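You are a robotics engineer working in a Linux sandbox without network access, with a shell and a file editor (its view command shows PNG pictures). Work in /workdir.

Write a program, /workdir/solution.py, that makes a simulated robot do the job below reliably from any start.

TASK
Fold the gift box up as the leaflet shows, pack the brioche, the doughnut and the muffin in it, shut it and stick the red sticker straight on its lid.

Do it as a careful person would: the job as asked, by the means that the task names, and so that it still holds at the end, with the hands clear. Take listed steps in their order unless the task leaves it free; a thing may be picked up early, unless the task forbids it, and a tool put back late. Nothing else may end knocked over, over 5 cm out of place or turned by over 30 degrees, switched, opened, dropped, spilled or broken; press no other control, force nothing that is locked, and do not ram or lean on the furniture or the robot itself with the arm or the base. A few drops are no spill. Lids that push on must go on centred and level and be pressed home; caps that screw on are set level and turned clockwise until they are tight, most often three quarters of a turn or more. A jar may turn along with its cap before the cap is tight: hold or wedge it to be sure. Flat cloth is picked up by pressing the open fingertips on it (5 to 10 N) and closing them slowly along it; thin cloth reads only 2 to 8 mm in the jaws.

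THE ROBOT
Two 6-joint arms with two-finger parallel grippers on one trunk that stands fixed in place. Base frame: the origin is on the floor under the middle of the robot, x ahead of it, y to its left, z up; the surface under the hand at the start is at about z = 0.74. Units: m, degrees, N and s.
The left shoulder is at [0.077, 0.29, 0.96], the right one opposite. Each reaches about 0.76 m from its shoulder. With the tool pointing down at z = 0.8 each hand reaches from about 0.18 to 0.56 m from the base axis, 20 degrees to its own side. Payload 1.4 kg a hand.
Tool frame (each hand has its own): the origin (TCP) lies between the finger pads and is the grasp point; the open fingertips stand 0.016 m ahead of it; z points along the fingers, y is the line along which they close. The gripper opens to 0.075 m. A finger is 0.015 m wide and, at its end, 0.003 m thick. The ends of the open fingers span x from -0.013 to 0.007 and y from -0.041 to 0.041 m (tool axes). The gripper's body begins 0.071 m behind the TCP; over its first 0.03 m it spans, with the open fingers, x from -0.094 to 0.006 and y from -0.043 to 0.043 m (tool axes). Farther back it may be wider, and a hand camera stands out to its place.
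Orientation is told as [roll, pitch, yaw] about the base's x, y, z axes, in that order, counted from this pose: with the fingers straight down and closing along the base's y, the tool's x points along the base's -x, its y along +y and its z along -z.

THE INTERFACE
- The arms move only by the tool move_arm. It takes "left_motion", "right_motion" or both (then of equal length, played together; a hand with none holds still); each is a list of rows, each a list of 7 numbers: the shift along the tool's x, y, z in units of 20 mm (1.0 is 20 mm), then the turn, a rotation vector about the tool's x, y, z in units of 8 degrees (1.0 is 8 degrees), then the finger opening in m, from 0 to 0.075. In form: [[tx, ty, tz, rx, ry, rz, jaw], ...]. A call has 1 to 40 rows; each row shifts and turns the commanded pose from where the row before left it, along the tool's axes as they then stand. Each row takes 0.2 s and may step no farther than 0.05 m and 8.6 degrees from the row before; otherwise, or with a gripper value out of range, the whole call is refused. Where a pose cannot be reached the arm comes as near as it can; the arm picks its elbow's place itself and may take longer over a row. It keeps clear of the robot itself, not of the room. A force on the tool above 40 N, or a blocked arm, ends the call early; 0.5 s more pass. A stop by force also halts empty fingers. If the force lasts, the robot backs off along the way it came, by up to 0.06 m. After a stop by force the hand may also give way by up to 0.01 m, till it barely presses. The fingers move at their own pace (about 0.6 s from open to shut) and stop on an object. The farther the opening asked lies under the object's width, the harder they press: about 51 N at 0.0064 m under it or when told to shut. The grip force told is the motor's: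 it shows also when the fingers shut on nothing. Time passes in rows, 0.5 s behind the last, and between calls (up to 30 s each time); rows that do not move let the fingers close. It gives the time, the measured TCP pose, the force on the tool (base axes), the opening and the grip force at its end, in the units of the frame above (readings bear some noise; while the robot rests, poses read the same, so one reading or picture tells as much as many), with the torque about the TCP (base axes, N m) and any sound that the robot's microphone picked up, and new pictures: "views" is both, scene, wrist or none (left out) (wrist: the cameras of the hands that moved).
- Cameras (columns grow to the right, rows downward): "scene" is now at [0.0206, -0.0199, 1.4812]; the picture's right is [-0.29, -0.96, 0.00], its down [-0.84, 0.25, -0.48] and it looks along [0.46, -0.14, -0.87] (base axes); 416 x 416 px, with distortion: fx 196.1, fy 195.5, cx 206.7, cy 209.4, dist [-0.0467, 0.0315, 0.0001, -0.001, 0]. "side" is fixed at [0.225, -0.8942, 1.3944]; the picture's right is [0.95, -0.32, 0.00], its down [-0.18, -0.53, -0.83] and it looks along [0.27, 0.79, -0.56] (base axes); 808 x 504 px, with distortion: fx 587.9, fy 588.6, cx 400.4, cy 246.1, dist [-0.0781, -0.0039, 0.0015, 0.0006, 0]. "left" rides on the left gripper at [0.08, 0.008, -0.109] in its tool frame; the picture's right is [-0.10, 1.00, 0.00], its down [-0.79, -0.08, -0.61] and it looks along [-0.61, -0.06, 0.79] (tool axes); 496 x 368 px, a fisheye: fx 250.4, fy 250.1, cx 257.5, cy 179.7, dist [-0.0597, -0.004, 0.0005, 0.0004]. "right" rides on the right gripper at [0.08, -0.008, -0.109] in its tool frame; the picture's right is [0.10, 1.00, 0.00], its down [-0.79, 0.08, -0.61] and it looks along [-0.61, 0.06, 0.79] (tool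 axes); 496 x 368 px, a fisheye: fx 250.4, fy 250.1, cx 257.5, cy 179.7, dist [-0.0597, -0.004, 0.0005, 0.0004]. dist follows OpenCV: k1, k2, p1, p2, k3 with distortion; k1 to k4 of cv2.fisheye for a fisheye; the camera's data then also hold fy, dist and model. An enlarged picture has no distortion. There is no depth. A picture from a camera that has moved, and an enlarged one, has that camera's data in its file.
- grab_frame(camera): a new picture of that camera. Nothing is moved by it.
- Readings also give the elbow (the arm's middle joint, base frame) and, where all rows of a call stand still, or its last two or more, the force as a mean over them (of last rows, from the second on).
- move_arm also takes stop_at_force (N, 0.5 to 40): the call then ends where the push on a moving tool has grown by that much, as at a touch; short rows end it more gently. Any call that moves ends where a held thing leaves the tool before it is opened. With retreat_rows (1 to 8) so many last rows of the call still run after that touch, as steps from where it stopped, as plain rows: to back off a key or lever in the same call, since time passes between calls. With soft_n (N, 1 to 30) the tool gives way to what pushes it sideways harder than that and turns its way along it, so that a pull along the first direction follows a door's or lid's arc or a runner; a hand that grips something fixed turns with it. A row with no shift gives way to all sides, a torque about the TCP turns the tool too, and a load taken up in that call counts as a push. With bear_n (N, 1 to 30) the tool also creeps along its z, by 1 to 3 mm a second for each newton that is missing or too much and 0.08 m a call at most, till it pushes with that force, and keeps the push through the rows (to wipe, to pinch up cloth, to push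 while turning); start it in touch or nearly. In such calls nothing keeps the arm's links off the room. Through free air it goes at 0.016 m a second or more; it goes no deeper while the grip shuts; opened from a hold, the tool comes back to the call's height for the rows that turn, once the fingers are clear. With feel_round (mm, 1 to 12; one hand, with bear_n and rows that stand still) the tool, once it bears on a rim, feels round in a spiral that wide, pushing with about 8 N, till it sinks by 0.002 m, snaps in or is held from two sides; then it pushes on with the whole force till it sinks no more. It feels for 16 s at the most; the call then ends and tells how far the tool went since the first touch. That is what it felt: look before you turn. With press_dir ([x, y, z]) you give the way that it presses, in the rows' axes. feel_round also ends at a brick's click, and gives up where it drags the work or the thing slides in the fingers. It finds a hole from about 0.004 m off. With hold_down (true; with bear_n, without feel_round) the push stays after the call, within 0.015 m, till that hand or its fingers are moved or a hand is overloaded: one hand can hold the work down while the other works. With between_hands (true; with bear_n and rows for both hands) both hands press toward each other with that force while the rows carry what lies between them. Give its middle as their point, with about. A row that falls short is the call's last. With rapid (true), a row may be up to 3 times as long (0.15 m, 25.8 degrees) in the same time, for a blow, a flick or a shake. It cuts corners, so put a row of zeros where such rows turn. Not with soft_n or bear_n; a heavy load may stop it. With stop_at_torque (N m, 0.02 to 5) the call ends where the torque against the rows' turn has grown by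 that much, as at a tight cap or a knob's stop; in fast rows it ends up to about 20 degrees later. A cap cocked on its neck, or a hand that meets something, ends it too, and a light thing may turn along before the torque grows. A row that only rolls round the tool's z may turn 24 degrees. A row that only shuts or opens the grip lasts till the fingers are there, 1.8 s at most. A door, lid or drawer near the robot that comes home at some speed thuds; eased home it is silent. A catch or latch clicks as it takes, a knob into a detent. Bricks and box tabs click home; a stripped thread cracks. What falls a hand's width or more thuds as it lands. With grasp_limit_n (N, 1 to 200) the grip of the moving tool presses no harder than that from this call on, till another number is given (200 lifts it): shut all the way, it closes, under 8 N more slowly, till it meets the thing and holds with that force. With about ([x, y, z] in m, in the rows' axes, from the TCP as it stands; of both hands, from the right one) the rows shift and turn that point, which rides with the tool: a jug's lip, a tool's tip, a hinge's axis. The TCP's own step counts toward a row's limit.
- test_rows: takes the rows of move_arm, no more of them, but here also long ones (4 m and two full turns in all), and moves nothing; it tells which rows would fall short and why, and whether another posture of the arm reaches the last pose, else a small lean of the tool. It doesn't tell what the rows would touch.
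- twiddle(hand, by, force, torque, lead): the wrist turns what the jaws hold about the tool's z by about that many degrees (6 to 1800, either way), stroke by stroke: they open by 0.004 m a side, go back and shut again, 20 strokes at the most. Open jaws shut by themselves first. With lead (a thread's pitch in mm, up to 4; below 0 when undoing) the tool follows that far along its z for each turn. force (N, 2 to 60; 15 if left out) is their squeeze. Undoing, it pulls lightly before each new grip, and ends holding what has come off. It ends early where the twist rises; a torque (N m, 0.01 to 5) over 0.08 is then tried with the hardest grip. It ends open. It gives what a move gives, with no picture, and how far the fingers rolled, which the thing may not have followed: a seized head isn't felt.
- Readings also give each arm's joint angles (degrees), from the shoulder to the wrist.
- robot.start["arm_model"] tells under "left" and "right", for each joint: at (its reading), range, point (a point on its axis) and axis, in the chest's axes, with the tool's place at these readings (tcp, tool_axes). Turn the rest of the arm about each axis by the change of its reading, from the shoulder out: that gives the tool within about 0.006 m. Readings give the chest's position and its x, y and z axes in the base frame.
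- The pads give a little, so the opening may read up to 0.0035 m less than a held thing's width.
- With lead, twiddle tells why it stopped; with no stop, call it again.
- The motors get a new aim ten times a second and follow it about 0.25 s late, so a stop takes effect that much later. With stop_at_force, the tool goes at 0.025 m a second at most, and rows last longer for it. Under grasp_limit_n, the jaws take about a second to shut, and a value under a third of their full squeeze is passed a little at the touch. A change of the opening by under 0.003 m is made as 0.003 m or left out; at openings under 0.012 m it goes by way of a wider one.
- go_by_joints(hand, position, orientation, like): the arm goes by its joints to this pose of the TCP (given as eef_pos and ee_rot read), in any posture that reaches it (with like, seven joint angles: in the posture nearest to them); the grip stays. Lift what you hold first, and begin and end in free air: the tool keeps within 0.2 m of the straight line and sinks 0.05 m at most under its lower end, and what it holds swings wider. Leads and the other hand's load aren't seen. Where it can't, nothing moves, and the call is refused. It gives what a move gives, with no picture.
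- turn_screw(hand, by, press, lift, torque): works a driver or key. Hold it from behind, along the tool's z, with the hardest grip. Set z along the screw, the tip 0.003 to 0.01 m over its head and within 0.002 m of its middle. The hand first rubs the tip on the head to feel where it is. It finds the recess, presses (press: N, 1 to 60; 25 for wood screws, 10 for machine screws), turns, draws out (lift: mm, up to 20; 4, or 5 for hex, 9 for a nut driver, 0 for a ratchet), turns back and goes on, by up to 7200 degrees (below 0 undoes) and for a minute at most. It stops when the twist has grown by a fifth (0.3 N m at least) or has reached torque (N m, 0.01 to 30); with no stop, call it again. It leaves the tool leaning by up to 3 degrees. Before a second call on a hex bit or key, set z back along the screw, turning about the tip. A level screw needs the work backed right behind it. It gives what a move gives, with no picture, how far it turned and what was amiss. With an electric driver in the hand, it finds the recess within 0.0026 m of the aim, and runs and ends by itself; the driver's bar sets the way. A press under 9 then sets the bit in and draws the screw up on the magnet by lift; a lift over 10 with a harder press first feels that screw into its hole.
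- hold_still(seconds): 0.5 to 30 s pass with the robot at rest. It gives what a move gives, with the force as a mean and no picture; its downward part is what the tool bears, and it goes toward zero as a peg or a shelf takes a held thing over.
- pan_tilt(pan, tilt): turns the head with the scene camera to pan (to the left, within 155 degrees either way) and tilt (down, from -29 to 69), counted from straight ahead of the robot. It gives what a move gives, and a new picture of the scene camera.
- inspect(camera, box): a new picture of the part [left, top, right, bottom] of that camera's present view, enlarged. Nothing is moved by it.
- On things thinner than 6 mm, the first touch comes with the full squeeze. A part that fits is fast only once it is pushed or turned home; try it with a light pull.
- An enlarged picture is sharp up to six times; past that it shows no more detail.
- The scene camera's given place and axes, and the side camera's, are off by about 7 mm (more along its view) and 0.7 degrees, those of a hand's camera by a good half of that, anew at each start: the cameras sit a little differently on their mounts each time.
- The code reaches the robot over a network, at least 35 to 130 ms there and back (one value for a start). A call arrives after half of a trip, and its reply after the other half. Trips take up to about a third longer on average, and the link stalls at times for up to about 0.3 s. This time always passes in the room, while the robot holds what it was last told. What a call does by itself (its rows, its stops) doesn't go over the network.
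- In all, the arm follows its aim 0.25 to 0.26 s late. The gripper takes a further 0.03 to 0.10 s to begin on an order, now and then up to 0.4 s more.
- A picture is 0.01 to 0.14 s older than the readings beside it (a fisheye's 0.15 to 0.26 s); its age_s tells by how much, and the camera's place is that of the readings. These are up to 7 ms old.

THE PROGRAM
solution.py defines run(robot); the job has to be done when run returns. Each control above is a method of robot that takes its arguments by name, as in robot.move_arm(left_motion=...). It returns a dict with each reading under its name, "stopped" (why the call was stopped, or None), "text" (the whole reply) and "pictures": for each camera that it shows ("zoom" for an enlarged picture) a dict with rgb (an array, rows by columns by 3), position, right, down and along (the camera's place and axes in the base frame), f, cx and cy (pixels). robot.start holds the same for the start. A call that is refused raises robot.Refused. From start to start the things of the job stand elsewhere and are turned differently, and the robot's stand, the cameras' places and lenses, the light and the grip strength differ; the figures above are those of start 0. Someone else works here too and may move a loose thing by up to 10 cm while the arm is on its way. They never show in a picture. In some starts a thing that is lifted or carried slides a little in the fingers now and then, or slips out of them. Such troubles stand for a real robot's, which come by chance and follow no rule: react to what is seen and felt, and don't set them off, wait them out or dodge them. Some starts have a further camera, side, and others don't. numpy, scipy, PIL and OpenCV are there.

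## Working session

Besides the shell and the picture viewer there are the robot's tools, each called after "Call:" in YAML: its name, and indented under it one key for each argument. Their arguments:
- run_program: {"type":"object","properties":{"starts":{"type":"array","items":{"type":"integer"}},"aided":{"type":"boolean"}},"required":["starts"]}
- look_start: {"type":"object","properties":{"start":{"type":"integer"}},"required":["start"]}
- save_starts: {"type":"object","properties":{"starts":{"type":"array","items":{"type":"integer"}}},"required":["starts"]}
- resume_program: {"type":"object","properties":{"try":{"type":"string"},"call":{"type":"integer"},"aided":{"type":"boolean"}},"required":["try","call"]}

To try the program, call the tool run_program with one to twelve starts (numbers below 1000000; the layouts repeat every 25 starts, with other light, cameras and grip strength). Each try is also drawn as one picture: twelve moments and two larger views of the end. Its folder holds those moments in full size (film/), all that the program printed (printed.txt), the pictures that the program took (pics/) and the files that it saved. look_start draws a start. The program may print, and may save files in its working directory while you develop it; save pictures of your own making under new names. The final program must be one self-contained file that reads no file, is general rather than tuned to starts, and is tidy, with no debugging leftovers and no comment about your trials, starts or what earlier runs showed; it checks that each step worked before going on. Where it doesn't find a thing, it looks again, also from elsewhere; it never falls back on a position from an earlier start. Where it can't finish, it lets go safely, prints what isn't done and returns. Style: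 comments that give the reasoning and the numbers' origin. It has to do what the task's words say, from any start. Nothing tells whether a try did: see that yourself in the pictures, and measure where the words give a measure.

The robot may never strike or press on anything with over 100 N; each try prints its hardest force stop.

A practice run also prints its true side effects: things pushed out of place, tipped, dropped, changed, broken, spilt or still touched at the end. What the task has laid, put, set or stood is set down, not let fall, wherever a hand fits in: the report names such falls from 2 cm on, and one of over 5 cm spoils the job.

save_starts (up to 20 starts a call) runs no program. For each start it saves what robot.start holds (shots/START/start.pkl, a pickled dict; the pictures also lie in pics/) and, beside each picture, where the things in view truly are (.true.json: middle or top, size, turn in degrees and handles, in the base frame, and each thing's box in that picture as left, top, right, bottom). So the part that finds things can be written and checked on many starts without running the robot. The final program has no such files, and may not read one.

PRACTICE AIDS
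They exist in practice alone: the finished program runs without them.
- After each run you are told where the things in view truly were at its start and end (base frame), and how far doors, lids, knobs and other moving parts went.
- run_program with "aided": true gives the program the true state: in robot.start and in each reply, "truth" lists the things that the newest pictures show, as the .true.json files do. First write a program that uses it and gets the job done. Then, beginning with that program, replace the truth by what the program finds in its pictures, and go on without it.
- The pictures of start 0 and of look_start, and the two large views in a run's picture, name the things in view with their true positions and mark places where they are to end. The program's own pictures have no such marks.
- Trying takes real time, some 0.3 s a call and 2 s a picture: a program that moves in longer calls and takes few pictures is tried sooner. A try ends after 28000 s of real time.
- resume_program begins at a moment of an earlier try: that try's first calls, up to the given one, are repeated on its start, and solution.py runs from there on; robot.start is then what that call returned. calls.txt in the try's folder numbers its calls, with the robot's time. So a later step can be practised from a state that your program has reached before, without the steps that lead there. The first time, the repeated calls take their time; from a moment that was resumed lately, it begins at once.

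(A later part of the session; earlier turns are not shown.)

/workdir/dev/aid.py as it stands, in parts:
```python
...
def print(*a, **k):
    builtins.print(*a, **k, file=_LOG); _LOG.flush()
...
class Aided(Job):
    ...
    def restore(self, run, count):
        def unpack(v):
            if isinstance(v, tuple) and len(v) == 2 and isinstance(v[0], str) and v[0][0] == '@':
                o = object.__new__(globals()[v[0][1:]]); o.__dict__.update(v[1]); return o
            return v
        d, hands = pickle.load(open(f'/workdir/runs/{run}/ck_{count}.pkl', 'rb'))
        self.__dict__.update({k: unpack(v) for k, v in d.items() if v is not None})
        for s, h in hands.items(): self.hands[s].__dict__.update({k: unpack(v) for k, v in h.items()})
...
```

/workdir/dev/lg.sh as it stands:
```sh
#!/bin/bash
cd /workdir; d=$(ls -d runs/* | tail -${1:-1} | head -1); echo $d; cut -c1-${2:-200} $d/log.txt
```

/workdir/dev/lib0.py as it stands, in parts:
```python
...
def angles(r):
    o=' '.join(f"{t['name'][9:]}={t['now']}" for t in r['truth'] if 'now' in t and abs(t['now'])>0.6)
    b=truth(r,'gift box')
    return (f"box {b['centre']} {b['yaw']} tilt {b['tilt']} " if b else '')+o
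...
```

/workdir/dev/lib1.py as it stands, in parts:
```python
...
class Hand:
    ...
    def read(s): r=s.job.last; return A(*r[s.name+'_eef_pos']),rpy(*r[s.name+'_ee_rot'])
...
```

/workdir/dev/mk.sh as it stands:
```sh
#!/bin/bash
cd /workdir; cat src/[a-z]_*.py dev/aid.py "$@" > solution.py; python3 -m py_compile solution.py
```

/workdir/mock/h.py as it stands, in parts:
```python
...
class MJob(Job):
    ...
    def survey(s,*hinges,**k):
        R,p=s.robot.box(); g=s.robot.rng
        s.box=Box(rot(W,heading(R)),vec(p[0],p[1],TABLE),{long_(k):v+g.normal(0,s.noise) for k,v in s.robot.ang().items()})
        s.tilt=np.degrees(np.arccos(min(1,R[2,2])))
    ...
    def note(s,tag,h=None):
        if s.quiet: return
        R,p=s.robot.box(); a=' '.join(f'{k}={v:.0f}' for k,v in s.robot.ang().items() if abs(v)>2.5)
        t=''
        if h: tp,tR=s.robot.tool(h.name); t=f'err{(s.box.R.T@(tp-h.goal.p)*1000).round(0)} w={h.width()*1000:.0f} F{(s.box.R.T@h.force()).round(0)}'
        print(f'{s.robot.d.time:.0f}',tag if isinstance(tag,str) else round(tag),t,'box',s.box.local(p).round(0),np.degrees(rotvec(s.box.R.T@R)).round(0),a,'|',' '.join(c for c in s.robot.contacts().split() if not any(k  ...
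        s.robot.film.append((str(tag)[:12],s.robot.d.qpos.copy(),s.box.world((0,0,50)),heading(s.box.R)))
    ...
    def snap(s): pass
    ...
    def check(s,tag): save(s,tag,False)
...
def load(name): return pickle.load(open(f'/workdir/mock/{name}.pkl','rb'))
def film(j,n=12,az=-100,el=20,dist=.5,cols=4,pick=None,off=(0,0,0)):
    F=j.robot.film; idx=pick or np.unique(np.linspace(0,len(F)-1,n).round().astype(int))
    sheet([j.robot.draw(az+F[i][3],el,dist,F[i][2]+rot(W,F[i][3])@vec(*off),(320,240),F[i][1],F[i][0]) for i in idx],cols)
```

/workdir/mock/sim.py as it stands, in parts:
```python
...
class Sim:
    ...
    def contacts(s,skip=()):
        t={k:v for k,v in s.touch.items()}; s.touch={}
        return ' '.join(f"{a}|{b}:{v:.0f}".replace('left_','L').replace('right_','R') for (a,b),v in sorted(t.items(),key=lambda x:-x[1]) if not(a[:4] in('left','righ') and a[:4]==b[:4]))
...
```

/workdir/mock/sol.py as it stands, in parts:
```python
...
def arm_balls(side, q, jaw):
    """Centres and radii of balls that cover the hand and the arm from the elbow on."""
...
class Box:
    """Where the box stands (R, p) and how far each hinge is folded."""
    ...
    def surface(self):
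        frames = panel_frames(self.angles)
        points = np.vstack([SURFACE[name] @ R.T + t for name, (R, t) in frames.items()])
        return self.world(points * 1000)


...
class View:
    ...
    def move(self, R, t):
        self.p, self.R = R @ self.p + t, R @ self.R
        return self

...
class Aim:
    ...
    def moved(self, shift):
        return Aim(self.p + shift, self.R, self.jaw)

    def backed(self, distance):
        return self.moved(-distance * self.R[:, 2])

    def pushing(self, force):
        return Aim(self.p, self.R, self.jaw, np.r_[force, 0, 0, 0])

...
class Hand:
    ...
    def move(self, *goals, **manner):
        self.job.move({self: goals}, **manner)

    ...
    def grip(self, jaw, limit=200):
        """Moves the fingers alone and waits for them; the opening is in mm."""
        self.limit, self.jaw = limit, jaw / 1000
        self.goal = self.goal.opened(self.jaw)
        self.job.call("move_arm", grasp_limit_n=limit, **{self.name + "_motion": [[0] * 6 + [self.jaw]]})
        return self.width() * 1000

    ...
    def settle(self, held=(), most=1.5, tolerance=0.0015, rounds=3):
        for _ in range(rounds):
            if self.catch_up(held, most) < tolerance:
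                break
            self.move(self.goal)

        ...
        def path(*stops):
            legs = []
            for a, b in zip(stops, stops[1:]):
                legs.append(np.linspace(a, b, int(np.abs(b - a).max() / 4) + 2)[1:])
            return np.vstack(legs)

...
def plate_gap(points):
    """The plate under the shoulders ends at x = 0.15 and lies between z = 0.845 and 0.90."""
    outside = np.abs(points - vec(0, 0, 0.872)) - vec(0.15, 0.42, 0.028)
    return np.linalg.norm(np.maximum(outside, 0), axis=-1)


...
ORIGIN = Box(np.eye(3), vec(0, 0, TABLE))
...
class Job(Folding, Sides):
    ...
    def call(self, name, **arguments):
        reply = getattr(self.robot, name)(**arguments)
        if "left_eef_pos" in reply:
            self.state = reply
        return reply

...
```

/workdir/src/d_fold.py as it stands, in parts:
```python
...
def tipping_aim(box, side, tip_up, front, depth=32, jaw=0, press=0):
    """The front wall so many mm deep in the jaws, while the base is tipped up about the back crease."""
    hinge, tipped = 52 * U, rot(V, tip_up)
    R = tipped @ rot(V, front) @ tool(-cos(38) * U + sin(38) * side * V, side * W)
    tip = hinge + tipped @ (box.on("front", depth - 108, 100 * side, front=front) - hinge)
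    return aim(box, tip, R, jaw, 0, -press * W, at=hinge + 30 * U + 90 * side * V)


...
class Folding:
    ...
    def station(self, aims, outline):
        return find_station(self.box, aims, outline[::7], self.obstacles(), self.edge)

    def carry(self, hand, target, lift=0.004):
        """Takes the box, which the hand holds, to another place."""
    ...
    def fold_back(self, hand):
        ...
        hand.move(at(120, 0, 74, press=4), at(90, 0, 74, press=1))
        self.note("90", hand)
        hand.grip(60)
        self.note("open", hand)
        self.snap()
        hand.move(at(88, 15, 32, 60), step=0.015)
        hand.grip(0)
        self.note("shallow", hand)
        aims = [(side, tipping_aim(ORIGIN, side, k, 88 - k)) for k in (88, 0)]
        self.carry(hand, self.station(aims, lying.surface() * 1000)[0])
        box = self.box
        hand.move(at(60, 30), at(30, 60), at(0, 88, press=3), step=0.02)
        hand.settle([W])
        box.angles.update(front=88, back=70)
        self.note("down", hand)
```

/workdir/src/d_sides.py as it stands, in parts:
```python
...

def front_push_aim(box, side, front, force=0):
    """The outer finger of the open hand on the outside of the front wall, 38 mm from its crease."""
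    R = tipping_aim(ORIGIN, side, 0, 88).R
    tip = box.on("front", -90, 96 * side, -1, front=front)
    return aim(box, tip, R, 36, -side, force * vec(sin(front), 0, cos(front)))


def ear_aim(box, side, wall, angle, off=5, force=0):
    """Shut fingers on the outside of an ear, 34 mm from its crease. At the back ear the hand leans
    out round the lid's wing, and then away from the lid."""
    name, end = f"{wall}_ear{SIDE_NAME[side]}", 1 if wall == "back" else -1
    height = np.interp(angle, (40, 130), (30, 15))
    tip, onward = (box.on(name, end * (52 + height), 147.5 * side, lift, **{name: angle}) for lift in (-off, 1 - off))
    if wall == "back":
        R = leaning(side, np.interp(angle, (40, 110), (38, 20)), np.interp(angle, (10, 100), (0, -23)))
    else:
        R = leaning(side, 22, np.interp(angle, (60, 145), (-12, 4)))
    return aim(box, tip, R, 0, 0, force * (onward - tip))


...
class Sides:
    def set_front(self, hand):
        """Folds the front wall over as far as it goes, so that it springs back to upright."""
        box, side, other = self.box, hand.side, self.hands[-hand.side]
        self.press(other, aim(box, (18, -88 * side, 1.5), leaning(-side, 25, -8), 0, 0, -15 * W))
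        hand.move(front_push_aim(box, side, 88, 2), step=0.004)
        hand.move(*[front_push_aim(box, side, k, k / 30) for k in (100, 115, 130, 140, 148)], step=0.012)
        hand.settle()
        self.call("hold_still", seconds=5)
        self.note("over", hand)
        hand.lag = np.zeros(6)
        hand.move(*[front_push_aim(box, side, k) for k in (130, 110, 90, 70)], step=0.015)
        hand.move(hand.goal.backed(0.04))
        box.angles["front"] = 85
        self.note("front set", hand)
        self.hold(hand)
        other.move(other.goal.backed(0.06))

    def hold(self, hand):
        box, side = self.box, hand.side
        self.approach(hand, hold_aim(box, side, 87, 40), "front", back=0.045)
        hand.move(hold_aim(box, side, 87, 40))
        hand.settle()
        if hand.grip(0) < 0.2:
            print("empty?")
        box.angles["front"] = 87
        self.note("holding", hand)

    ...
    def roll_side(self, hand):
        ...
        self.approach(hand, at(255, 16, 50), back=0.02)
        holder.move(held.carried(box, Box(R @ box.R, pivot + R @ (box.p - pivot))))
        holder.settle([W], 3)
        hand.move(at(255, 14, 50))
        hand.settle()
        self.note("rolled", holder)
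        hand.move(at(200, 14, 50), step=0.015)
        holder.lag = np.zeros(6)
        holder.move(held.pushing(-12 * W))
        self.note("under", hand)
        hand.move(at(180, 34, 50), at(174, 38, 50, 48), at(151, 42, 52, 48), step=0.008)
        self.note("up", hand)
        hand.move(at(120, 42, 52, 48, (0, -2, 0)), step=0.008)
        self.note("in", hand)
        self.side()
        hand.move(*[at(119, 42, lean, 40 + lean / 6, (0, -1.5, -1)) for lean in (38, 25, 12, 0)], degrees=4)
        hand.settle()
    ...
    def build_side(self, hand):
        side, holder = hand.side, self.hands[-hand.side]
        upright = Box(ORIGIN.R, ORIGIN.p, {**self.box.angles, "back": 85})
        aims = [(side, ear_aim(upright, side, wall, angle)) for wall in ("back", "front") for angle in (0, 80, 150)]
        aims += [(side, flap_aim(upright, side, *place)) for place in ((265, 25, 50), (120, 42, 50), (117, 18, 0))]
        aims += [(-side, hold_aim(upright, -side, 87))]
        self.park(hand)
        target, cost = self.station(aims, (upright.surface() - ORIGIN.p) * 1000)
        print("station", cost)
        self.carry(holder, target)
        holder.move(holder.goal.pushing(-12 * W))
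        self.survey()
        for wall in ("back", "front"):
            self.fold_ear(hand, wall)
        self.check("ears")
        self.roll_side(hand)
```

```bash
cd /workdir && grep -n "grasped\|shallow\|shut\|down" runs/028_start18/log.txt runs/027_start18/log.txt | cut -c1-170 | tail -20; sed -n 1,400p mock/sim.py | grep -n "def \|q1" 
```

```text
runs/028_start18/log.txt:3:#136 215 grasped err[ 1.  1. -2.] w=1.4 F[-0.  0. -0.] box[0. 1. 1.] 1 t0 front=66
runs/028_start18/log.txt:7:#148 235 shut err[ 1.  3. -0.] w=2.0 F[-2.  3.  5.] box[25.  7. 40.] -3 t49 front=8 back=49
runs/028_start18/log.txt:15:#162 264 shallow err[-1.  1.  1.] w=1.2 F[-0.  0. -0.] box[47. -6. 55.] -2 t89 front=15 back=88
runs/028_start18/log.txt:24:#170 277 down err[-1.  1.  2.] w=1.2 F[-0.  0.  2.] box[ 0. -6.  2.] 0 t1 front=89 back=70
runs/027_start18/log.txt:10:#42 60 shut err[-0.  4. -3.] w=67.6 F[-2.  0. 25.] box[0. 0. 1.] 0 t0 
runs/027_start18/log.txt:13:#52 76 shut err[ 0.  3. -2.] w=67.4 F[-0.  1. 24.] box[-1. -1.  1.] 0 t0 front=3
runs/027_start18/log.txt:16:#62 91 shut err[-3.  3. -2.] w=64.0 F[ 0.  0. 24.] box[-1. -1.  1.] 0 t0 front=9
runs/027_start18/log.txt:19:#73 109 shut err[-4.  4. -6.] w=67.0 F[-1.  2. 21.] box[-1.  0.  1.] 0 t0 front=16
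runs/027_start18/log.txt:22:#84 127 shut err[-3.  4. -6.] w=67.0 F[-0.  1. 22.] box[-1. -1.  1.] 0 t0 front=19
runs/027_start18/log.txt:25:#96 146 shut err[-4.  4. -6.] w=67.4 F[-0.  1. 23.] box[-1.  0.  1.] 0 t0 front=21
runs/027_start18/log.txt:28:#107 165 shut err[-4.  4. -7.] w=68.0 F[-1.  1. 22.] box[0. 0. 1.] 0 t0 front=23
runs/027_start18/log.txt:32:#118 184 shut err[-0.  4.  1.] w=67.2 F[-0.  1. 24.] box[-1.  0.  1.] 0 t0 front=29
runs/027_start18/log.txt:38:#135 214 grasped err[ 1. -1. -1.] w=1.6 F[0. 0. 0.] box[0. 1. 1.] 0 t0 front=66
runs/027_start18/log.txt:42:#148 235 shut err[ 0. -1.  1.] w=1.8 F[0. 1. 1.] box[25.  6. 41.] -3 t50 front=8 back=50
runs/027_start18/log.txt:50:#162 262 shallow err[-2.  1. -2.] w=1.2 F[ 1.  0. -0.] box[48.  5. 54.] -1 t85 front=19 back=84
runs/027_start18/log.txt:52:#167 271 down err[-2.  1. -2.] w=1.2 F[0. 1. 1.] box[-5.  3.  1.] -1 t0 front=89 back=69
5:G={'__name__':'sim'}; exec("import numpy as np,cv2\nfrom scipy.spatial.transform import Rotation as Rot\ndef A(*v): return np.array(v,float)\ndef unit(v): v=np.asarray(v,float); return v/np.linalg.norm(v)\n"+open('/workdir/dev/boxmodel.py').read(),G)
8:def s_(v): return ' '.join('%.6g'%x for x in np.ravel(v))
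9:def quat(R): return Rot.from_matrix(R).as_quat()[[3,0,1,2]]
10:def layout(n):
18:    def __init__(s,n=21,seed=0,box=None,mu=(0.35,0.35,0.8,0.9),iso=True,err=1.0,keep=0.565,pastries=None,edge=None):
24:        def mesh(name,pts): meshes.append(f'<mesh name="{name}" vertex="{s_(pts)}"/>'); return name
50:        def panel(n):
86:    def set(s,**a):
89:    def q(s,h): return np.degrees(s.d.qpos[s.jq[h]])-s.off[h]
90:    def tool(s,h): b=s.d.body(h+'_tool'); return b.xpos.copy(),b.xmat.reshape(3,3).copy()
91:    def box(s): b=s.d.body('base'); R=b.xmat.reshape(3,3).copy(); return R,b.xpos-R[:,2]*0.00075
92:    def ang(s): return dict(zip(HINGES,np.degrees(s.d.qpos[s.hq]).round(1).tolist()))
93:    def force(s,h):
96:    def run(s,T,q1=None):
100:                if q1 and h in q1: s.qc[h]=q0[h]+(q1[h]-q0[h])*(i+1)/n
125:    def reply(s,stopped=None,text=''):
132:    def move_arm(s,left_motion=None,right_motion=None,grasp_limit_n=None,stop_at_force=None,views=None,**kw):
139:            q1={}; T=0.2
147:                s.cmd[h]=(p,R); q1[h]=q; s.jaw[h]=r[6]
150:            s.run(T,q1)
160:    def hold_still(s,seconds):
163:    def contacts(s,skip=()):
166:    def draw(s,az=-60,el=25,dist=.6,at=None,size=(360,280),qpos=None,text=''):
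186:    def hull(s,g):
195:def sheet(ims,cols=4,out='/workdir/dev/m.png'):
```

```bash
cd /workdir && sed -n 93,162p mock/sim.py
```

```text
    def force(s,h):
        p,R,pts,axs=s.arms[h].fk(s.q(h)); J=np.r_[np.cross(axs,p-pts).T,axs.T]
        return -np.linalg.solve(J@J.T+3e-4*np.eye(6),J@s.d.actuator_force[s.ja[h]])
    def run(s,T,q1=None):
        m,d=s.m,s.d; n=max(1,round(T/0.01)); q0=dict(s.qc); f6=np.zeros(6)
        for i in range(n):
            for h in s.arms:
                if q1 and h in q1: s.qc[h]=q0[h]+(q1[h]-q0[h])*(i+1)/n
                s.aim[h]+=(s.qc[h]-s.aim[h])*0.07; d.ctrl[s.ja[h]]=np.radians(s.aim[h]+s.off[h])
                s.jawaim[h]+=np.clip((s.jaw[h] or -0.0064)-s.jawaim[h],-.0013,.0013)
                w=2*d.qpos[s.fq[h]]; s.jawaim[h]=np.clip(s.jawaim[h],w-.007,w+.007)
                s.gf[h]=-d.actuator_force[s.fa[h]]; d.ctrl[s.fa[h]:s.fa[h]+2]=s.jawaim[h]/2; m.actuator_forcerange[s.fa[h]:s.fa[h]+2,0]=-s.limit[h]
            mujoco.mj_step(m,d,10)
            a=np.degrees(d.qpos[s.hq]); r=s.rest
            fast=s.keep*(a-10); slow=(s.keep+.065)*(a-7.3)
            r=np.maximum(r,fast); r=np.where(slow>r,r+(slow-r)*0.01/2.5,r)
            back=(a+10)/(1-(1/s.keep-1)) if s.iso else s.keep*(a+10)+np.maximum(0,a)*(1-s.keep)+10
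            s.rest=np.minimum(r,np.maximum(a,0)+24); sp=np.maximum(s.rest-5,0)
            for S in'LR':
                k=[HINGES.index(n+S) for n in('outer','top','inner')]
                if S not in s.lock and abs(a[k[0]]-90)<8 and abs(a[k].sum()-270)<2.5: s.lock[S]=d.time
                if S in s.lock:
                    sp[k]=90
                    for n in('outer','top','inner'): m.joint(n+S).stiffness=3; m.joint(n+S).damping=.02
            m.qpos_spring[s.hq]=np.radians(sp); s.peak=np.maximum(s.peak,a)
            if i%5==4:
                for k in range(d.ncon):
                    g=tuple(sorted(s.gname[x] for x in d.contact.geom[k]))
                    if g[0][:4] in('left','righ') or g[1][:4] in('left','righ') or 'table' not in g:
                        mujoco.mj_contactForce(m,d,k,f6)
                        if f6[0]>0.15: s.touch[g]=max(s.touch.get(g,0),f6[0])
        if s.filming and d.time-(s.film[-1][0] if s.film else -9)>=s.filming: s.film.append((d.time,d.qpos.copy()))
    def reply(s,stopped=None,text=''):
        r={'stopped':stopped,'text':text,'clock':round(s.d.time,1),'pictures':{}}
        for h,a in s.arms.items():
            q=s.q(h); p,R,_,_=a.fk(q); F=s.force(h)
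            r.update({h+'_eef_pos':p.round(4).tolist(),h+'_ee_rot':Rot.from_matrix(R@R0).as_euler('xyz',degrees=True).round(2).tolist(),h+'_contact_force':F[:3].round(1).tolist(),h+'_ft_torque':F[3:].round(2).tolist(),
              h+'_gripper_width':round(float(2*s.d.qpos[s.fq[h]]),4),h+'_grasp_force':round(float(max(0,s.gf[h])),1),h+'_joint angles':np.insert(q,2,0).round(2).tolist()})
        return r
    def move_arm(s,left_motion=None,right_motion=None,grasp_limit_n=None,stop_at_force=None,views=None,**kw):
        assert not kw,kw
        plan={h:r for h,r in(('left',left_motion),('right',right_motion)) if r}; n=len(next(iter(plan.values()))); assert n<=40
        stopped=None; text=''; F0={h:s.force(h)[:3] for h in plan}
        for h in plan:
            if grasp_limit_n: s.limit[h]=min(51,grasp_limit_n)
        for i in range(n):
            q1={}; T=0.2
            for h,rows in plan.items():
                r=np.array(rows[i]); p,R=s.cmd[h]; a=s.arms[h]
                if np.linalg.norm(r[:3])>2.5 or np.linalg.norm(r[3:6])>(3 if np.abs(r[3:5]).max()<1e-6 else 1.075) or not 0<=r[6]<=0.075: raise Refused(str(r))
                p,R=p+R@r[:3]*0.02,R@Rot.from_rotvec(np.radians(r[3:6]*8)).as_matrix(); q=a.ik(p,R,s.qc[h])
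                if q is None or (q<a.lim[:,0]).any() or (q>a.lim[:,1]).any():
                    text+=f'{h} hand out of reach, row {i+1} '+('far' if q is None else str(q.round(0))); continue
                if np.abs(r[:6]).max()==0 and abs(r[6]-s.jaw[h])>.003: T=max(T,.7)
                s.cmd[h]=(p,R); q1[h]=q; s.jaw[h]=r[6]
                if stop_at_force: T=max(T,np.linalg.norm(r[:3])*.02/.025)
            if text: break
            s.run(T,q1)
            for h in plan:
                F=s.force(h)[:3]
                if np.linalg.norm(F)>40: stopped=f'{h}: force passed its limit at {np.linalg.norm(F):.0f} N'; s.stops.append(stopped)
                elif stop_at_force and np.linalg.norm(F-F0[h])>stop_at_force: stopped=f'{h}: touch'
            if stopped: break
        if stopped or text:
            if text: s.run(.4)
            for h in plan: s.qc[h]=s.q(h); s.cmd[h]=s.arms[h].fk(s.qc[h])[:2]
        s.run(0.55); return s.reply(stopped,text)
    def hold_still(s,seconds):
        for _ in range(round(seconds*2)): s.run(.5)
        return s.reply()
```

```bash
cd /workdir && sed -i "s/for n in('outer','top','inner'): m.joint(n+S).stiffness=3; m.joint(n+S).damping=.02/for nm in('outer','top','inner'): m.joint(nm+S).stiffness=3; m.joint(nm+S).damping=.02/" mock/sim.py && python3 - <<'E'
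s=open('src/d_sides.py').read()
a=s.index('def front_push_aim'); b=s.index('def ear_aim')
s=s[:a]+s[b:]
a=s.index('    def set_front'); b=s.index('    def hold(')
s=s[:a]+'''    def set_front(self, hand):
        """Turns the front wall, which the hand holds, well past upright, and lets it spring back."""
        box, side = self.box, hand.side
        at = lambda *args, **more: tipping_aim(box, side, 0, *args, **more)
        hand.move(at(100, press=5), at(118, press=6), at(136, press=7))
        hand.settle([W], 4, 0.003, 1)
        self.call("hold_still", seconds=5)
        self.note("over", hand)
        hand.lag = np.zeros(6)
        hand.move(at(110, press=4), at(82, press=1))
        hand.grip(40)
        hand.move(hand.goal.backed(0.05))
        box.angles["front"] = 80
        self.note("front set", hand)
        self.hold(hand)

'''+s[b:]
s=s.replace('holder.move(held.pushing(-12 * W))','holder.move(held.pushing(-18 * W))').replace('holder.goal.pushing(-12 * W)','holder.goal.pushing(-18 * W)')
open('src/d_sides.py','w').write(s)
s=open('src/d_fold.py').read()
s=s.replace('''        aims = [(side, tipping_aim(ORIGIN, side, k, 88 - k)) for k in (88, 0)]
''','''        aims = [(side, tipping_aim(ORIGIN, side, *angles)) for angles in ((88, 0), (0, 88), (0, 136))]
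''')
open('src/d_fold.py','w').write(s)
E
cat > dev/e19.py <<'E'
def experiment(j, L, R):
    j.restore('028_start18', 172); j.survey()
    up = Box(ORIGIN.R, ORIGIN.p, j.box.angles)
    t, cost = j.station([(1, tipping_aim(ORIGIN, 1, 0, k)) for k in (88, 136)], (up.surface() - ORIGIN.p) * 1000); print(cost); j.carry(L, t)
    j.set_front(L); j.snap(); j.check('front')
    j.build_side(R); j.side(); j.snap(); j.note('end')
E
cat > mock/t2.py <<'E'
from h import *
import traceback
j=load('s2'); L,R=j.hands[1],j.hands[-1]; j.nc=70; j.skip=('pad','table')
try:
    up = Box(ORIGIN.R, ORIGIN.p, j.box.angles)
    t, cost = j.station([(1, tipping_aim(ORIGIN, 1, 0, k)) for k in (88, 136)], (up.surface() - ORIGIN.p) * 1000); print(cost); j.carry(L, t)
    j.contacts=j.robot.contacts(); j.set_front(L); j.check('s3'); j.build_side(R); j.check('s4')
except Trouble as e: print(traceback.format_exc()[-400:]); j.note('X')
film(j,12,az=-160,el=25)
E
dev/mk.sh dev/e19.py; cd mock && time python3 t2.py 2>&1 | tail -40 | cut -c1-230
```

```text
0.0
17 over err[-5.  5. -1.] w=1 F[-3.  1.  7.] box [-6.  1. -0.] [ 0.  0. -0.] front=138 back=58 | Lbody|lid:1 Llink3|wingL:1
22 front set err[ 0. -4. -1.] w=40 F[ 2. -5. -2.] box [-7. -4. -0.] [-0.  0. -0.] front=81 back=66 | Llink3|wingL:1
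26 holding err[-8. -5. -1.] w=1 F[0. 5. 1.] box [-8. -5.  0.] [ 0.  0. -1.] front=86 back=66 | 
station 5.0523563087311505
carried to [350. -95. 740.] 7.499999999999999
47 back_ear_right err[-4.  2.  1.] w=-2 F[-5.  1.  2.] box [-5.  2. -0.] [-0. -0.  0.] front=88 back=65 bearR=144 | bearR|Rfp0:2 bearR|Rfm0:2 bearR|Rfm1:1
50 rest err[-6.  2. -5.] w=-2 F[-1.  2. -3.] box [-6.  2. -0.] [-0. -0.  0.] front=89 back=65 bearR=85 | bearR|Rfp0:1
62 front_ear_right err[-7.  5.  1.] w=-2 F[-2. -1.  0.] box [-16.  15.  -0.] [-0. -0. -0.] front=90 back=67 fearR=130 bearR=84 | front|Lfm0:26 front|Lfm2:9 fearR|Rfm0:5 fearR|Rfp0:2
65 rest err[-8.  4. -4.] w=-2 F[-0.  2. -4.] box [-16.  16.  -0.] [-0. -0. -0.] front=90 back=67 fearR=85 bearR=84 | fearR|Rfm0:1
71 rolled err[-5. -8. -2.] w=1 F[ 1. -4.  0.] box [ 1.  0. 29.] [-10.   2.   0.] front=84 back=67 topL=5 innerL=3 fearR=85 bearR=84 | bearL|outerL:2
74 under err[-16.  14.   2.] w=-2 F[ 2. -5. -2.] box [-10.  19.  -0.] [ 0. -0.  0.] front=90 back=67 topL=4 innerL=3 fearR=85 bearR=84 outerR=14 topR=9 innerR=8 | bearL|outerL:10 innerR|Rfp3:1 innerR|Rfp1:1 innerR|Rfp2:0
77 up err[-16.  11.   1.] w=48 F[ 3. -7. -2.] box [-10.  19.  -0.] [-0. -0.  0.] front=89 back=67 topL=4 innerL=3 fearR=88 bearR=84 outerR=76 topR=15 innerR=13 | innerR|Rfp1:2 innerR|Rfp2:1 innerR|Rfp0:1 fearR|outerR:0
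79 in err[-19.  17.   6.] w=48 F[ 3. -7. -2.] box [-11.  19.  -0.] [-0. -0.  0.] front=89 back=67 topL=4 innerL=3 fearR=89 bearR=90 outerR=90 topR=26 innerR=20 | innerR|Rfp0:1 bearR|topR:1 fearR|outerR:0 bearR|outerR:0
84 over err[-17.  18.   3.] w=40 F[-5. -1.  4.] box [-11.  19.  -0.] [-0. -0.  0.] front=89 back=67 topL=4 fearR=89 bearR=89 outerR=88 topR=53 innerR=66 | bearR|innerR:9 bearR|topR:5 innerR|Rfp0:1 fearR|outerR:1
87 low err[-13.  19.  11.] w=13 F[-3.  3. 14.] box [-11.  19.  -0.] [ 0. -0.  0.] front=89 back=67 topL=4 fearR=89 bearR=89 outerR=89 topR=46 innerR=120 | bearR|topR:83 bearR|innerR:64 fearR|innerR:9 bearR|outerR:4 fearR|oute
88 squeezed err[-12.  17.  10.] w=7 F[-2. -3. 12.] box [-10.  20.  -0.] [-0. -0.  0.] front=89 back=66 topL=4 fearR=89 bearR=90 outerR=89 topR=64 innerR=113 | bearR|topR:1040 bearR|innerR:453 fearR|innerR:52 fearR|outerR:5 innerR
90 rest err[-16.  12.  -3.] w=30 F[-0.  1. -4.] box [-11.  20.  -0.] [-0. -0.  0.] front=89 back=65 topL=4 fearR=89 bearR=88 outerR=87 topR=64 innerR=87 | bearR|topR:850 bearR|innerR:327 fearR|innerR:37 bearR|outerR:18 fearR|
real	0m22.366s
user	0m21.743s
sys	0m0.327s
```

Call:
resume_program:
  try: "028_start18"
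  call: 172
  aided: true

```text
start 18: the program ran to its end; ended at 297 s after 11 calls; force stops 0; side effects: none; picture: runs/030_start18/film.png
truly, at the start (base frame, m): gift box middle [0.347, -0.084, 0.741], turned -59.0 degrees; brioche middle [0.295, 0.195, 0.757]; gift box inside top [0.35, -0.082, 0.742], turned -59.0 degrees; doughnut middle [0.386, 0.196, 0.758]; muffin middle [0.475, 0.192, 0.758]; red sticker middle [0.473, -0.453, 0.815], turned -110.0 degrees; gift box left back ear middle [0.343, 0.073, 0.741], turned to 0.0 degrees (shut 90.0, open 0.0); gift box left inner wall middle [0.241, 0.09, 0.741], turned to 0.0 degrees (shut 90.0, open 0.0); gift box left wall top middle [0.256, 0.065, 0.741], turned to 0.0 degrees (shut 90.0, open 0.0); cocoa bun packet middle [0.355, -0.74, 0.819], turned -90.0 degrees; gift box left outer wall middle [0.272, 0.039, 0.741], turned to 0.0 degrees (shut 90.0, open 0.0); gift box left lid wing middle [0.417, 0.108, 0.741], turned to 0.0 degrees (shut 90.0, open 0.0); label feeder middle [0.518, -0.469, 0.777], turned -110.0 degrees; sugared bun packet middle [0.445, -0.74, 0.819], turned -85.0 degrees; gift box left front ear middle [0.209, -0.009, 0.741], turned to -0.0 degrees (shut 90.0, open 0.0); gift box back wall middle [0.415, -0.043, 0.741], turned to -0.0 degrees (shut 90.0, open 0.0)
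truly, at the end (base frame, m): gift box middle [0.357, -0.147, 0.741], turned -61.0 degrees; brioche middle [0.295, 0.195, 0.757]; gift box inside top [0.361, -0.145, 0.742], turned -61.0 degrees; doughnut middle [0.386, 0.196, 0.758]; muffin middle [0.475, 0.192, 0.758]; red sticker middle [0.473, -0.453, 0.815], turned -110.0 degrees; gift box left front ear middle [0.243, -0.055, 0.767], turned to -0.4 degrees (shut 90.0, open 0.0); gift box left outer wall middle [0.288, -0.021, 0.741], turned to 0.5 degrees (shut 90.0, open 0.0); gift box left wall top middle [0.274, 0.006, 0.742], turned to -0.3 degrees (shut 90.0, open 0.0); gift box left inner wall middle [0.259, 0.032, 0.742], turned to -0.2 degrees (shut 90.0, open 0.0); gift box left back ear middle [0.348, 0.003, 0.764], turned to 0.1 degrees (shut 90.0, open 0.0); gift box front wall middle [0.308, -0.174, 0.768], turned to 81.0 degrees (shut 90.0, open 0.0); gift box left lid wing middle [0.385, 0.014, 0.837], turned to 1.3 degrees (shut 90.0, open 0.0); gift box back wall middle [0.414, -0.116, 0.766], turned to 62.3 degrees (shut 90.0, open 0.0); gift box right front ear middle [0.373, -0.294, 0.767], turned to -0.9 degrees (shut 90.0, open 0.0); gift box lid middle [0.447, -0.099, 0.835], turned to -0.5 degrees (shut 90.0, open 0.0)
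truly, parts that move: gift box left back ear turns from 90 (shut) to 0 (open) degrees: 0 at the start, 0 to 0.1 on the way, 0.1 at the end; gift box left inner wall turns from 90 (shut) to 0 (open) degrees: 0 at the start, -0.2 to 0 on the way, -0.2 at the end; gift box left wall top turns from 90 (shut) to 0 (open) degrees: 0 at the start, -0.4 to 0 on the way, -0.3 at the end; gift box left outer wall turns from 90 (shut) to 0 (open) degrees: 0 at the start, -0.5 to 0.5 on the way, 0.5 at the end; gift box left lid wing turns from 90 (shut) to 0 (open) degrees: 0 at the start, 0 to 1.4 on the way, 1.3 at the end; gift box left front ear turns from 90 (shut) to 0 (open) degrees: -0 at the start, -4.3 to 0.7 on the way, -0.4 at the end; gift box back wall turns from 90 (shut) to 0 (open) degrees: -0 at the start, -0 to 69.8 on the way, 62.3 at the end; gift box front wall turns from 90 (shut) to 0 (open) degrees: 89 at the start, 81 to 138.4 on the way, 81 at the end
```

```bash
cd /workdir && dev/lg.sh
```

```text
runs/030_start18
4.526925042107509
carried to [ 360. -140.  740.] 29.999999999999996
#180 292 over err[-4.  8. -3.] w=1.4 F[0. 1. 4.] box[-6. -0.  1.] -2 t0 front=138 back=62 feL=-4
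   !! ["left hand out of reach, approached as far as the arm can: row 2 (row 2: the arm would meet the robot's body; short by 0.022 m and 1.0 degrees)"]
; j.check('front')
    ~~~~~~~~~~~^^^
  File "solution.py", line 932, in set_front
    hand.move(hand.goal.backed(0.05))
    ~~~~~~~~~^^^^^^^^^^^^^^^^^^^^^^^^
  File "solution.py", line 555, in move
    self.job.move({self: goals}, **manner)
    ~~~~~~~~~~~~~^^^^^^^^^^^^^^^^^^^^^^^^^
  File "solution.py", line 1058, in move
    raise Trouble(f"an arm stopped: {reply['stopped'] or 'out of reach'}")
<run_path>.Trouble: an arm stopped: out of reach

#183 297 X  box[-6. -5.  1.] -1 t0 front=81 back=62
```

```bash
cd /workdir && cut -c1-150 runs/028_start18/log.txt; tail -18 runs/027_start18/log.txt | cut -c1-150; sed -n 150,175p runs/028_start18/calls.txt | tr '\n' ';'
```

```text
#128 204 pressed err[-0. -3.  3.] w=0.0 F[-1. -2. 14.] box[0. 1. 1.] 0 t0 front=62
#134 212 open err[ 0.  0. -1.] w=61.6 F[-1. -1.  0.] box[0. 1. 1.] 0 t0 front=62
#136 215 grasped err[ 1.  1. -2.] w=1.4 F[-0.  0. -0.] box[0. 1. 1.] 1 t0 front=66
#141 224 first err[-3.  3. -0.] w=1.4 F[-1.  2.  1.] box[39.  4. 53.] -2 t69 front=37 back=68
#144 227 open err[-0.  1. -1.] w=75.0 F[ 1.  0. -1.] box[12.  4. 29.] -1 t33 front=49 back=33
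#146 229 deep err[ 0.  1. -1.] w=75.0 F[-0.  1.  0.] box[12.  4. 29.] -1 t33 front=49 back=33
#148 235 shut err[ 1.  3. -0.] w=2.0 F[-2.  3.  5.] box[25.  7. 40.] -3 t49 front=8 back=49
#149 236 70 err[2. 2. 4.] w=1.8 F[-0.  0. -0.] box[37.  6. 48.] -3 t64 front=6 back=64
carried to [ 380. -170.  740.] 45.00000000000001
#153 246 carried err[ 6. -6.  9.] w=1.8 F[1. 1. 5.] box[62. -3. 56.] -2 t82 front=6 back=81
#154 250 147 err[ 16. -14.  12.] w=1.6 F[ 4. -1. 14.] box[107.  -7.  36.] -2 t158 front=-3 back=144 lid=14 beL=-3 outerL=-3
#156 257 held err[ 3. -6. 12.] w=1.6 F[ 3. -3. 13.] box[91.  3. 35.] -4 t159 front=-3 back=145 lid=14 beL=-5
#158 260 90 err[ -7. -11.  10.] w=1.4 F[-1. -0.  1.] box[37. -6. 53.] -3 t93 back=93
#159 261 open err[-1.  1.  1.] w=60.0 F[ 0. -0.  0.] box[30. -6. 53.] -3 t85 front=15 back=85
#162 264 shallow err[-1.  1.  1.] w=1.2 F[-0.  0. -0.] box[47. -6. 55.] -2 t89 front=15 back=88
carried to [ 360. -170.  740.] 29.999999999999996
#163 268 carried err[-0.  3.  0.] w=1.2 F[-0.  0.  1.] box[52. -4. 55.] -1 t84 front=19 back=84
#164 270 78 err[-2.  1. -3.] w=1.2 F[-0. -0.  2.] box[42. -6. 51.] -2 t70 front=20 back=71
#165 271 68 err[-0.  2. -2.] w=1.2 F[ 1. -1.  1.] box[34. -5. 49.] -1 t63 front=26 back=70
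#166 272 55 err[-0.  3.  0.] w=1.2 F[0. 0. 2.] box[23. -4. 44.] 0 t54 front=36 back=70
#167 273 40 err[-1.  3.  0.] w=1.2 F[0. 1. 0.] box[13. -4. 35.] 0 t39 front=51 back=70
#168 275 20 err[-1.  3.  0.] w=1.2 F[-1.  0.  1.] box[ 4. -3. 19.] 0 t19 front=71 back=70
#169 276 0 err[-1.  1.  3.] w=1.2 F[0. 0. 2.] box[ 0. -6.  3.] 0 t1 front=88 back=70
#170 277 down err[-1.  1.  2.] w=1.2 F[-0.  0.  2.] box[ 0. -6.  2.] 0 t1 front=89 back=70
#172 277 end  box[ 0. -6.  2.] 0 t1 front=89 back=70
   look right share 0.08 d [-7.2  8.9 -9.2] [0.8 0.8 0.5] sd [0.8 1.3 1.9] front=-27 back=-72 lid=-3
^^^^^^^^^^^^^^^^^^^^^^^^^^^^^^^^^^^^^^^^^^^^^^^^^^^^^^^^
  File "solution.py", line 716, in press
    self.approach(hand, goal, back=0.025)
    ~~~~~~~~~~~~~^^^^^^^^^^^^^^^^^^^^^^^^
  File "solution.py", line 713, in approach
    self.look(hand, *hinges)
    ~~~~~~~~~^^^^^^^^^^^^^^^
  File "solution.py", line 969, in look
    raise Trouble(f"the {hand.name} camera does not find the box")
<run_path>.Trouble: the right camera does not find the box

#174 280 X  box[ 0. -6.  2.] 0 t1 front=89 back=70
#133 212 open err[ 1. -1.  0.] w=62.6 F[ 0. -0.  1.] box[0. 1. 1.] 0 t0 front=62
#135 214 grasped err[ 1. -1. -1.] w=1.6 F[0. 0. 0.] box[0. 1. 1.] 0 t0 front=66
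#140 224 first err[-1.  2.  1.] w=1.4 F[-1.  3. -0.] box[40.  3. 53.] -2 t70 front=36 back=69
#143 227 open err[ 0.  0. -1.] w=75.0 F[ 1. -1. -1.] box[13.  4. 30.] -1 t34 front=49 back=34
#146 229 deep err[ 0.  1. -1.] w=75.0 F[-0. -0. -0.] box[13.  4. 30.] -1 t34 front=49 back=34
#148 235 shut err[ 0. -1.  1.] w=1.8 F[0. 1. 1.] box[25.  6. 41.] -3 t50 front=8 back=50
#149 236 70 err[ 3. -0.  4.] w=1.8 F[-1. -1.  0.] box[37.  5. 48.] -3 t65 front=6 back=65
carried to [330. -80. 740.] 29.999999999999996
#153 246 carried err[ 6. -8.  9.] w=1.8 F[-0.  2.  2.] box[57. -2. 57.] -2 t83 front=5 back=82
#154 248 147 err[ 15. -10.   9.] w=1.6 F[ 1. -2.  8.] box[100.  -2.  36.] -3 t145 back=142 lid=4 outerL=-4
#156 256 held err[ 3. -2.  8.] w=1.6 F[ 3. -1.  8.] box[85.  7. 35.] -4 t148 back=142 lid=6 outerL=-4
#158 258 90 err[-5. -5.  8.] w=1.6 F[-0.  1.  3.] box[36.  2. 53.] -3 t95 back=95
#159 259 open err[-2.  3. -0.] w=60.2 F[-1.  0.  0.] box[25.  3. 53.] -3 t82 front=16 back=82
#162 262 shallow err[-2.  1. -2.] w=1.2 F[ 1.  0. -0.] box[48.  5. 54.] -1 t85 front=19 back=84
carried to [360. -95. 740.] 29.999999999999996
#167 271 down err[-2.  1. -2.] w=1.2 F[0. 1. 1.] box[-5.  3.  1.] -1 t0 front=89 back=69
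#169 271 end  box[-5.  3.  1.] -1 t0 front=89 back=69
CHECKPOINT 169 back
150 237.6 s move_arm;151 241.7 s move_arm;152 242.9 s move_arm;153 246.4 s move_arm;154 249.5 s move_arm;155 250.3 s move_arm;156 257.0 s hold_still;157 257.1 s inspect;158 259.5 s move_arm;159 260.7 s move_arm;160 260.8 s inspect;161 262.3 s move_arm;162 263.5 s move_arm;163 268.3 s move_arm;164 269.7 s move_arm;165 270.8 s move_arm;166 272.0 s move_arm;167 273.2 s move_arm;168 274.6 s move_arm;169 276.0 s move_arm;170 276.8 s move_arm;171 276.9 s inspect;172 277.1 s inspect;173 279.7 s move_arm;174 279.8 s grab_frame;
```

```bash
cd /workdir && python3 - <<'E'
s=open('src/d_sides.py').read()
s=s.replace('''        hand.move(hand.goal.backed(0.05))
        box.angles["front"] = 80
''','''        hand.move(hand.goal.moved(0.045 * W))
        box.angles.update(front=80, back=63)
''')
open('src/d_sides.py','w').write(s)
E
dev/mk.sh dev/e19.py
```

```text
(no output)
```

Call:
resume_program:
  try: "028_start18"
  call: 172
  aided: true

```text
start 18: the program ran to its end; ended at 354 s after 49 calls; force stops 0; side effects: gift box front is still touched; picture: runs/031_start18/film.png
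truly, at the start (base frame, m): gift box middle [0.347, -0.084, 0.741], turned -59.0 degrees; brioche middle [0.295, 0.195, 0.757]; gift box inside top [0.35, -0.082, 0.742], turned -59.0 degrees; doughnut middle [0.386, 0.196, 0.758]; muffin middle [0.475, 0.192, 0.758]; red sticker middle [0.473, -0.453, 0.815], turned -110.0 degrees; gift box left back ear middle [0.343, 0.073, 0.741], turned to 0.0 degrees (shut 90.0, open 0.0); gift box left inner wall middle [0.241, 0.09, 0.741], turned to 0.0 degrees (shut 90.0, open 0.0); gift box left wall top middle [0.256, 0.065, 0.741], turned to 0.0 degrees (shut 90.0, open 0.0); cocoa bun packet middle [0.355, -0.74, 0.819], turned -90.0 degrees; gift box left outer wall middle [0.272, 0.039, 0.741], turned to 0.0 degrees (shut 90.0, open 0.0); gift box left lid wing middle [0.417, 0.108, 0.741], turned to 0.0 degrees (shut 90.0, open 0.0); label feeder middle [0.518, -0.469, 0.777], turned -110.0 degrees; sugared bun packet middle [0.445, -0.74, 0.819], turned -85.0 degrees; gift box left front ear middle [0.209, -0.009, 0.741], turned to -0.0 degrees (shut 90.0, open 0.0); gift box back wall middle [0.415, -0.043, 0.741], turned to -0.0 degrees (shut 90.0, open 0.0)
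truly, at the end (base frame, m): gift box middle [0.36, -0.143, 0.753], turned -100.0 degrees; brioche middle [0.295, 0.195, 0.757]; gift box inside top [0.364, -0.144, 0.754], turned -100.0 degrees; doughnut middle [0.386, 0.196, 0.758]; muffin middle [0.475, 0.192, 0.758]; red sticker middle [0.473, -0.453, 0.815], turned -110.0 degrees; gift box front wall middle [0.308, -0.132, 0.781], turned to 86.5 degrees (shut 90.0, open 0.0); gift box right inner wall middle [0.326, -0.344, 0.771], turned to 0.0 degrees (shut 90.0, open 0.0); gift box left front ear middle [0.33, 0.002, 0.768], turned to -0.6 degrees (shut 90.0, open 0.0); gift box right wall top middle [0.331, -0.314, 0.768], turned to -0.0 degrees (shut 90.0, open 0.0); gift box left outer wall middle [0.384, -0.002, 0.742], turned to 2.1 degrees (shut 90.0, open 0.0); gift box right outer wall middle [0.336, -0.285, 0.766], turned to 0.0 degrees (shut 90.0, open 0.0); gift box back wall middle [0.419, -0.151, 0.78], turned to 74.6 degrees (shut 90.0, open 0.0); gift box left wall top middle [0.39, 0.028, 0.741], turned to 2.7 degrees (shut 90.0, open 0.0); gift box left back ear middle [0.442, -0.017, 0.767], turned to 0.1 degrees (shut 90.0, open 0.0); gift box right front ear middle [0.31, -0.249, 0.791], turned to 85.6 degrees (shut 90.0, open 0.0)
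truly, parts that move: gift box left back ear turns from 90 (shut) to 0 (open) degrees: 0 at the start, 0 to 0.1 on the way, 0.1 at the end; gift box left inner wall turns from 90 (shut) to 0 (open) degrees: 0 at the start, -0.2 to 0.1 on the way, 0.1 at the end; gift box left wall top turns from 90 (shut) to 0 (open) degrees: 0 at the start, -0.4 to 2.7 on the way, 2.7 at the end; gift box left outer wall turns from 90 (shut) to 0 (open) degrees: 0 at the start, -0.5 to 2.1 on the way, 2.1 at the end; gift box left lid wing turns from 90 (shut) to 0 (open) degrees: 0 at the start, 0 to 1.4 on the way, 1.3 at the end; gift box left front ear turns from 90 (shut) to 0 (open) degrees: -0 at the start, -4.6 to 0.7 on the way, -0.6 at the end; gift box back wall turns from 90 (shut) to 0 (open) degrees: -0 at the start, -0 to 74.7 on the way, 74.6 at the end; gift box front wall turns from 90 (shut) to 0 (open) degrees: 89 at the start, 81.2 to 139 on the way, 86.5 at the end
```

```bash
cd /workdir && dev/lg.sh
```

```text
runs/031_start18
4.526925042107509
carried to [ 360. -140.  740.] 29.999999999999996
#178 291 over err[-5.  9. -4.] w=1.4 F[0. 1. 4.] box[-8.  1.  1.] -2 t0 front=139 back=62 feL=-4
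#181 295 front set err[-0. -1. -1.] w=40.2 F[-0.  0.  0.] box[-7. -5.  1.] -2 t0 front=81 back=62
   look left share 0.73 d [-4.5 11.   2.8] [0.6 0.1 0.8] sd [0.8 0.8 1.1] 
#186 300 holding err[ 1. -2.  1.] w=1.2 F[1. 0. 1.] box[-4. -6.  1.] -2 t0 front=88 back=64
CHECKPOINT 187 front
station 5.534269389862015
carried to [ 360. -140.  740.] -7.499999999999999
#202 326 back_ear_right err[ 0. -0. -0.] w=0.0 F[-0. -1.  0.] box[0. 0. 1.] 0 t0 front=87 back=75 beR=144
#204 329 rest err[-1.  0. -2.] w=0.0 F[ 1.  0. -0.] box[0. 0. 1.] 0 t0 front=87 back=75 beR=82
#212 342 front_ear_right err[-0. -0. -0.] w=0.0 F[ 0.  1. -0.] box[0. 0. 1.] 0 t0 front=87 back=75 feR=150 beR=82
#214 344 rest err[-2. -0. -1.] w=0.0 F[-0.  0. -0.] box[0. 0. 1.] 0 t0 front=87 back=75 feR=86 beR=82
CHECKPOINT 214 ears
#220 353 rolled err[ 1. -1.  1.] w=1.2 F[ 0. -0.  1.] box[-1. -0. 13.] -1 t5 front=86 back=75 topL=3 feR=86 beR=82
   !! ["right hand out of reach, approached as far as the arm can: row 1 (row 1: the arm would meet the robot's body; short by 0.011 m and 0.0 degrees)"]
d)
    ~~~~~~~~~~~~~~^^^^^^
  File "solution.py", line 980, in roll_side
    hand.move(at(200, 14, 50), step=0.015)
    ~~~~~~~~~^^^^^^^^^^^^^^^^^^^^^^^^^^^^^
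  File "solution.py", line 555, in move
    self.job.move({self: goals}, **manner)
    ~~~~~~~~~~~~~^^^^^^^^^^^^^^^^^^^^^^^^^
  File "solution.py", line 1058, in move
    raise Trouble(f"an arm stopped: {reply['stopped'] or 'out of reach'}")
<run_path>.Trouble: an arm stopped: out of reach

#221 354 X  box[-1. -0. 13.] -1 t5 front=86 back=75 topL=3 feR=86 beR=82
```

```bash
cd /workdir && cat > dev/ck.py <<'E'
import sys,pickle,glob
sys.path.insert(0,'/workdir')
exec(''.join(open(f).read() for f in sorted(glob.glob('/workdir/src/[a-z]_*.py'))))
np.set_printoptions(precision=1,suppress=True,linewidth=200)
def ck(run,n): return pickle.load(open(glob.glob(f'/workdir/runs/{run}*/ck_{n}.pkl')[0],'rb'))
E
python3 - <<'E'
exec(open('/workdir/dev/ck.py').read())
for n in (220,221):
    d,h=ck('031',n); s=d['state']; q=np.delete(s['right_joint angles'],2); print(q, s['right_eef_pos'], s['right_elbow'])
    c,r=arm_balls(-1,q,0); g=plate_gap(c)-r; print(g.min()*1000,c[g.argmin()]*1000); print(c[-10:]*1000)
print(s['text'][:900])
E
ls runs/031_start18/film runs/031_start18/pics | head -40
```

```text
[-46.9  41.6 120.8  33.4  40.4 -36.2] [0.3025, -0.3985, 0.758] [0.193, -0.4429, 1.157]
15.884078621691712 [ 169.7 -440.7  813.4]
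[[ 230.6 -471.   830.8]
 [ 204.2 -458.5  823.8]
 [ 169.7 -440.7  813.4]
 [ 276.2 -531.1  906.5]
 [ 283.1 -538.4  942.1]
 [ 265.2 -519.2  985.1]
 [ 247.2 -500.1 1028.2]
 [ 229.3 -480.9 1071.3]
 [ 211.4 -461.8 1114.3]
 [ 193.4 -442.6 1157.4]]
[-46.8  41.4 121.2  32.9  40.3 -35.8] [0.3026, -0.3973, 0.758] [0.1929, -0.4418, 1.1581]
15.101542459466451 [ 169.7 -439.3  813.5]
[[ 230.4 -469.7  830.9]
 [ 204.1 -457.1  823.9]
 [ 169.7 -439.3  813.5]
 [ 275.8 -529.8  906.6]
 [ 282.5 -537.   942.2]
 [ 264.7 -517.9  985.4]
 [ 246.8 -498.9 1028.5]
 [ 228.9 -479.9 1071.7]
 [ 211.1 -460.9 1114.9]
 [ 193.2 -441.8 1158. ]]
clock: 354.0
left_eef_pos: [0.3197, -0.0736, 0.7879]
left_ee_rot: [3.8, -32.1, -102.4]
left_contact_force: [0.1, -0.7, 0.1]
left_ft_torque: [0.19, -0.06, 0.01]
left_gripper_width: 0.0012
left_grasp_force: 55.0
left_joint angles: [51.1, 37.4, 0.0, 103.0, 15.2, 68.1, -45.5]
left_elbow: [0.1731, 0.1601, 1.17]
right_eef_pos: [0.3026, -0.3973, 0.758]
right_ee_rot: [50.4, -12.3, -24.0]
right_contact_force: [-0.2, -0.7, -0.1]
right_ft_torque: [0.0, -0.01, 0.04]
right_gripper_width: 0.0
right_grasp_force: 42.1
right_joint angles: [-46.8, 41.4, 0.0, 121.2, 32.9, 40.3, -35.8]
right_elbow: [0.1929, -0.4418, 1.1581]
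right hand out of reach, approached as far as the arm can: row 1 (row 1: the arm would meet the robot's body; short by 0.011 m and 0.0 degrees)
right joints allow a turn about the tool's z of: [0.0, -80.0]
chest position: [-0.0, 0.0, 0.9603]
chest axes: [[1.0, 0.0, 0.0], [0.0, 1.0, 0.0],
runs/031_start18/film:
00_277s.png
01_277s.png
02_293s.png
03_293s.png
04_313s.png
05_313s.png
06_330s.png
07_330s.png
08_349s.png
09_349s.png
10_354s.png
11_354s.png

runs/031_start18/pics:
204_zoom.json
204_zoom.png
205_zoom.json
205_zoom.png
216_left.json
216_left.png
220_zoom.json
220_zoom.png
225_zoom.json
225_zoom.png
228_right.json
228_right.png
241_right.json
241_right.png
252_right.json
252_right.png
```

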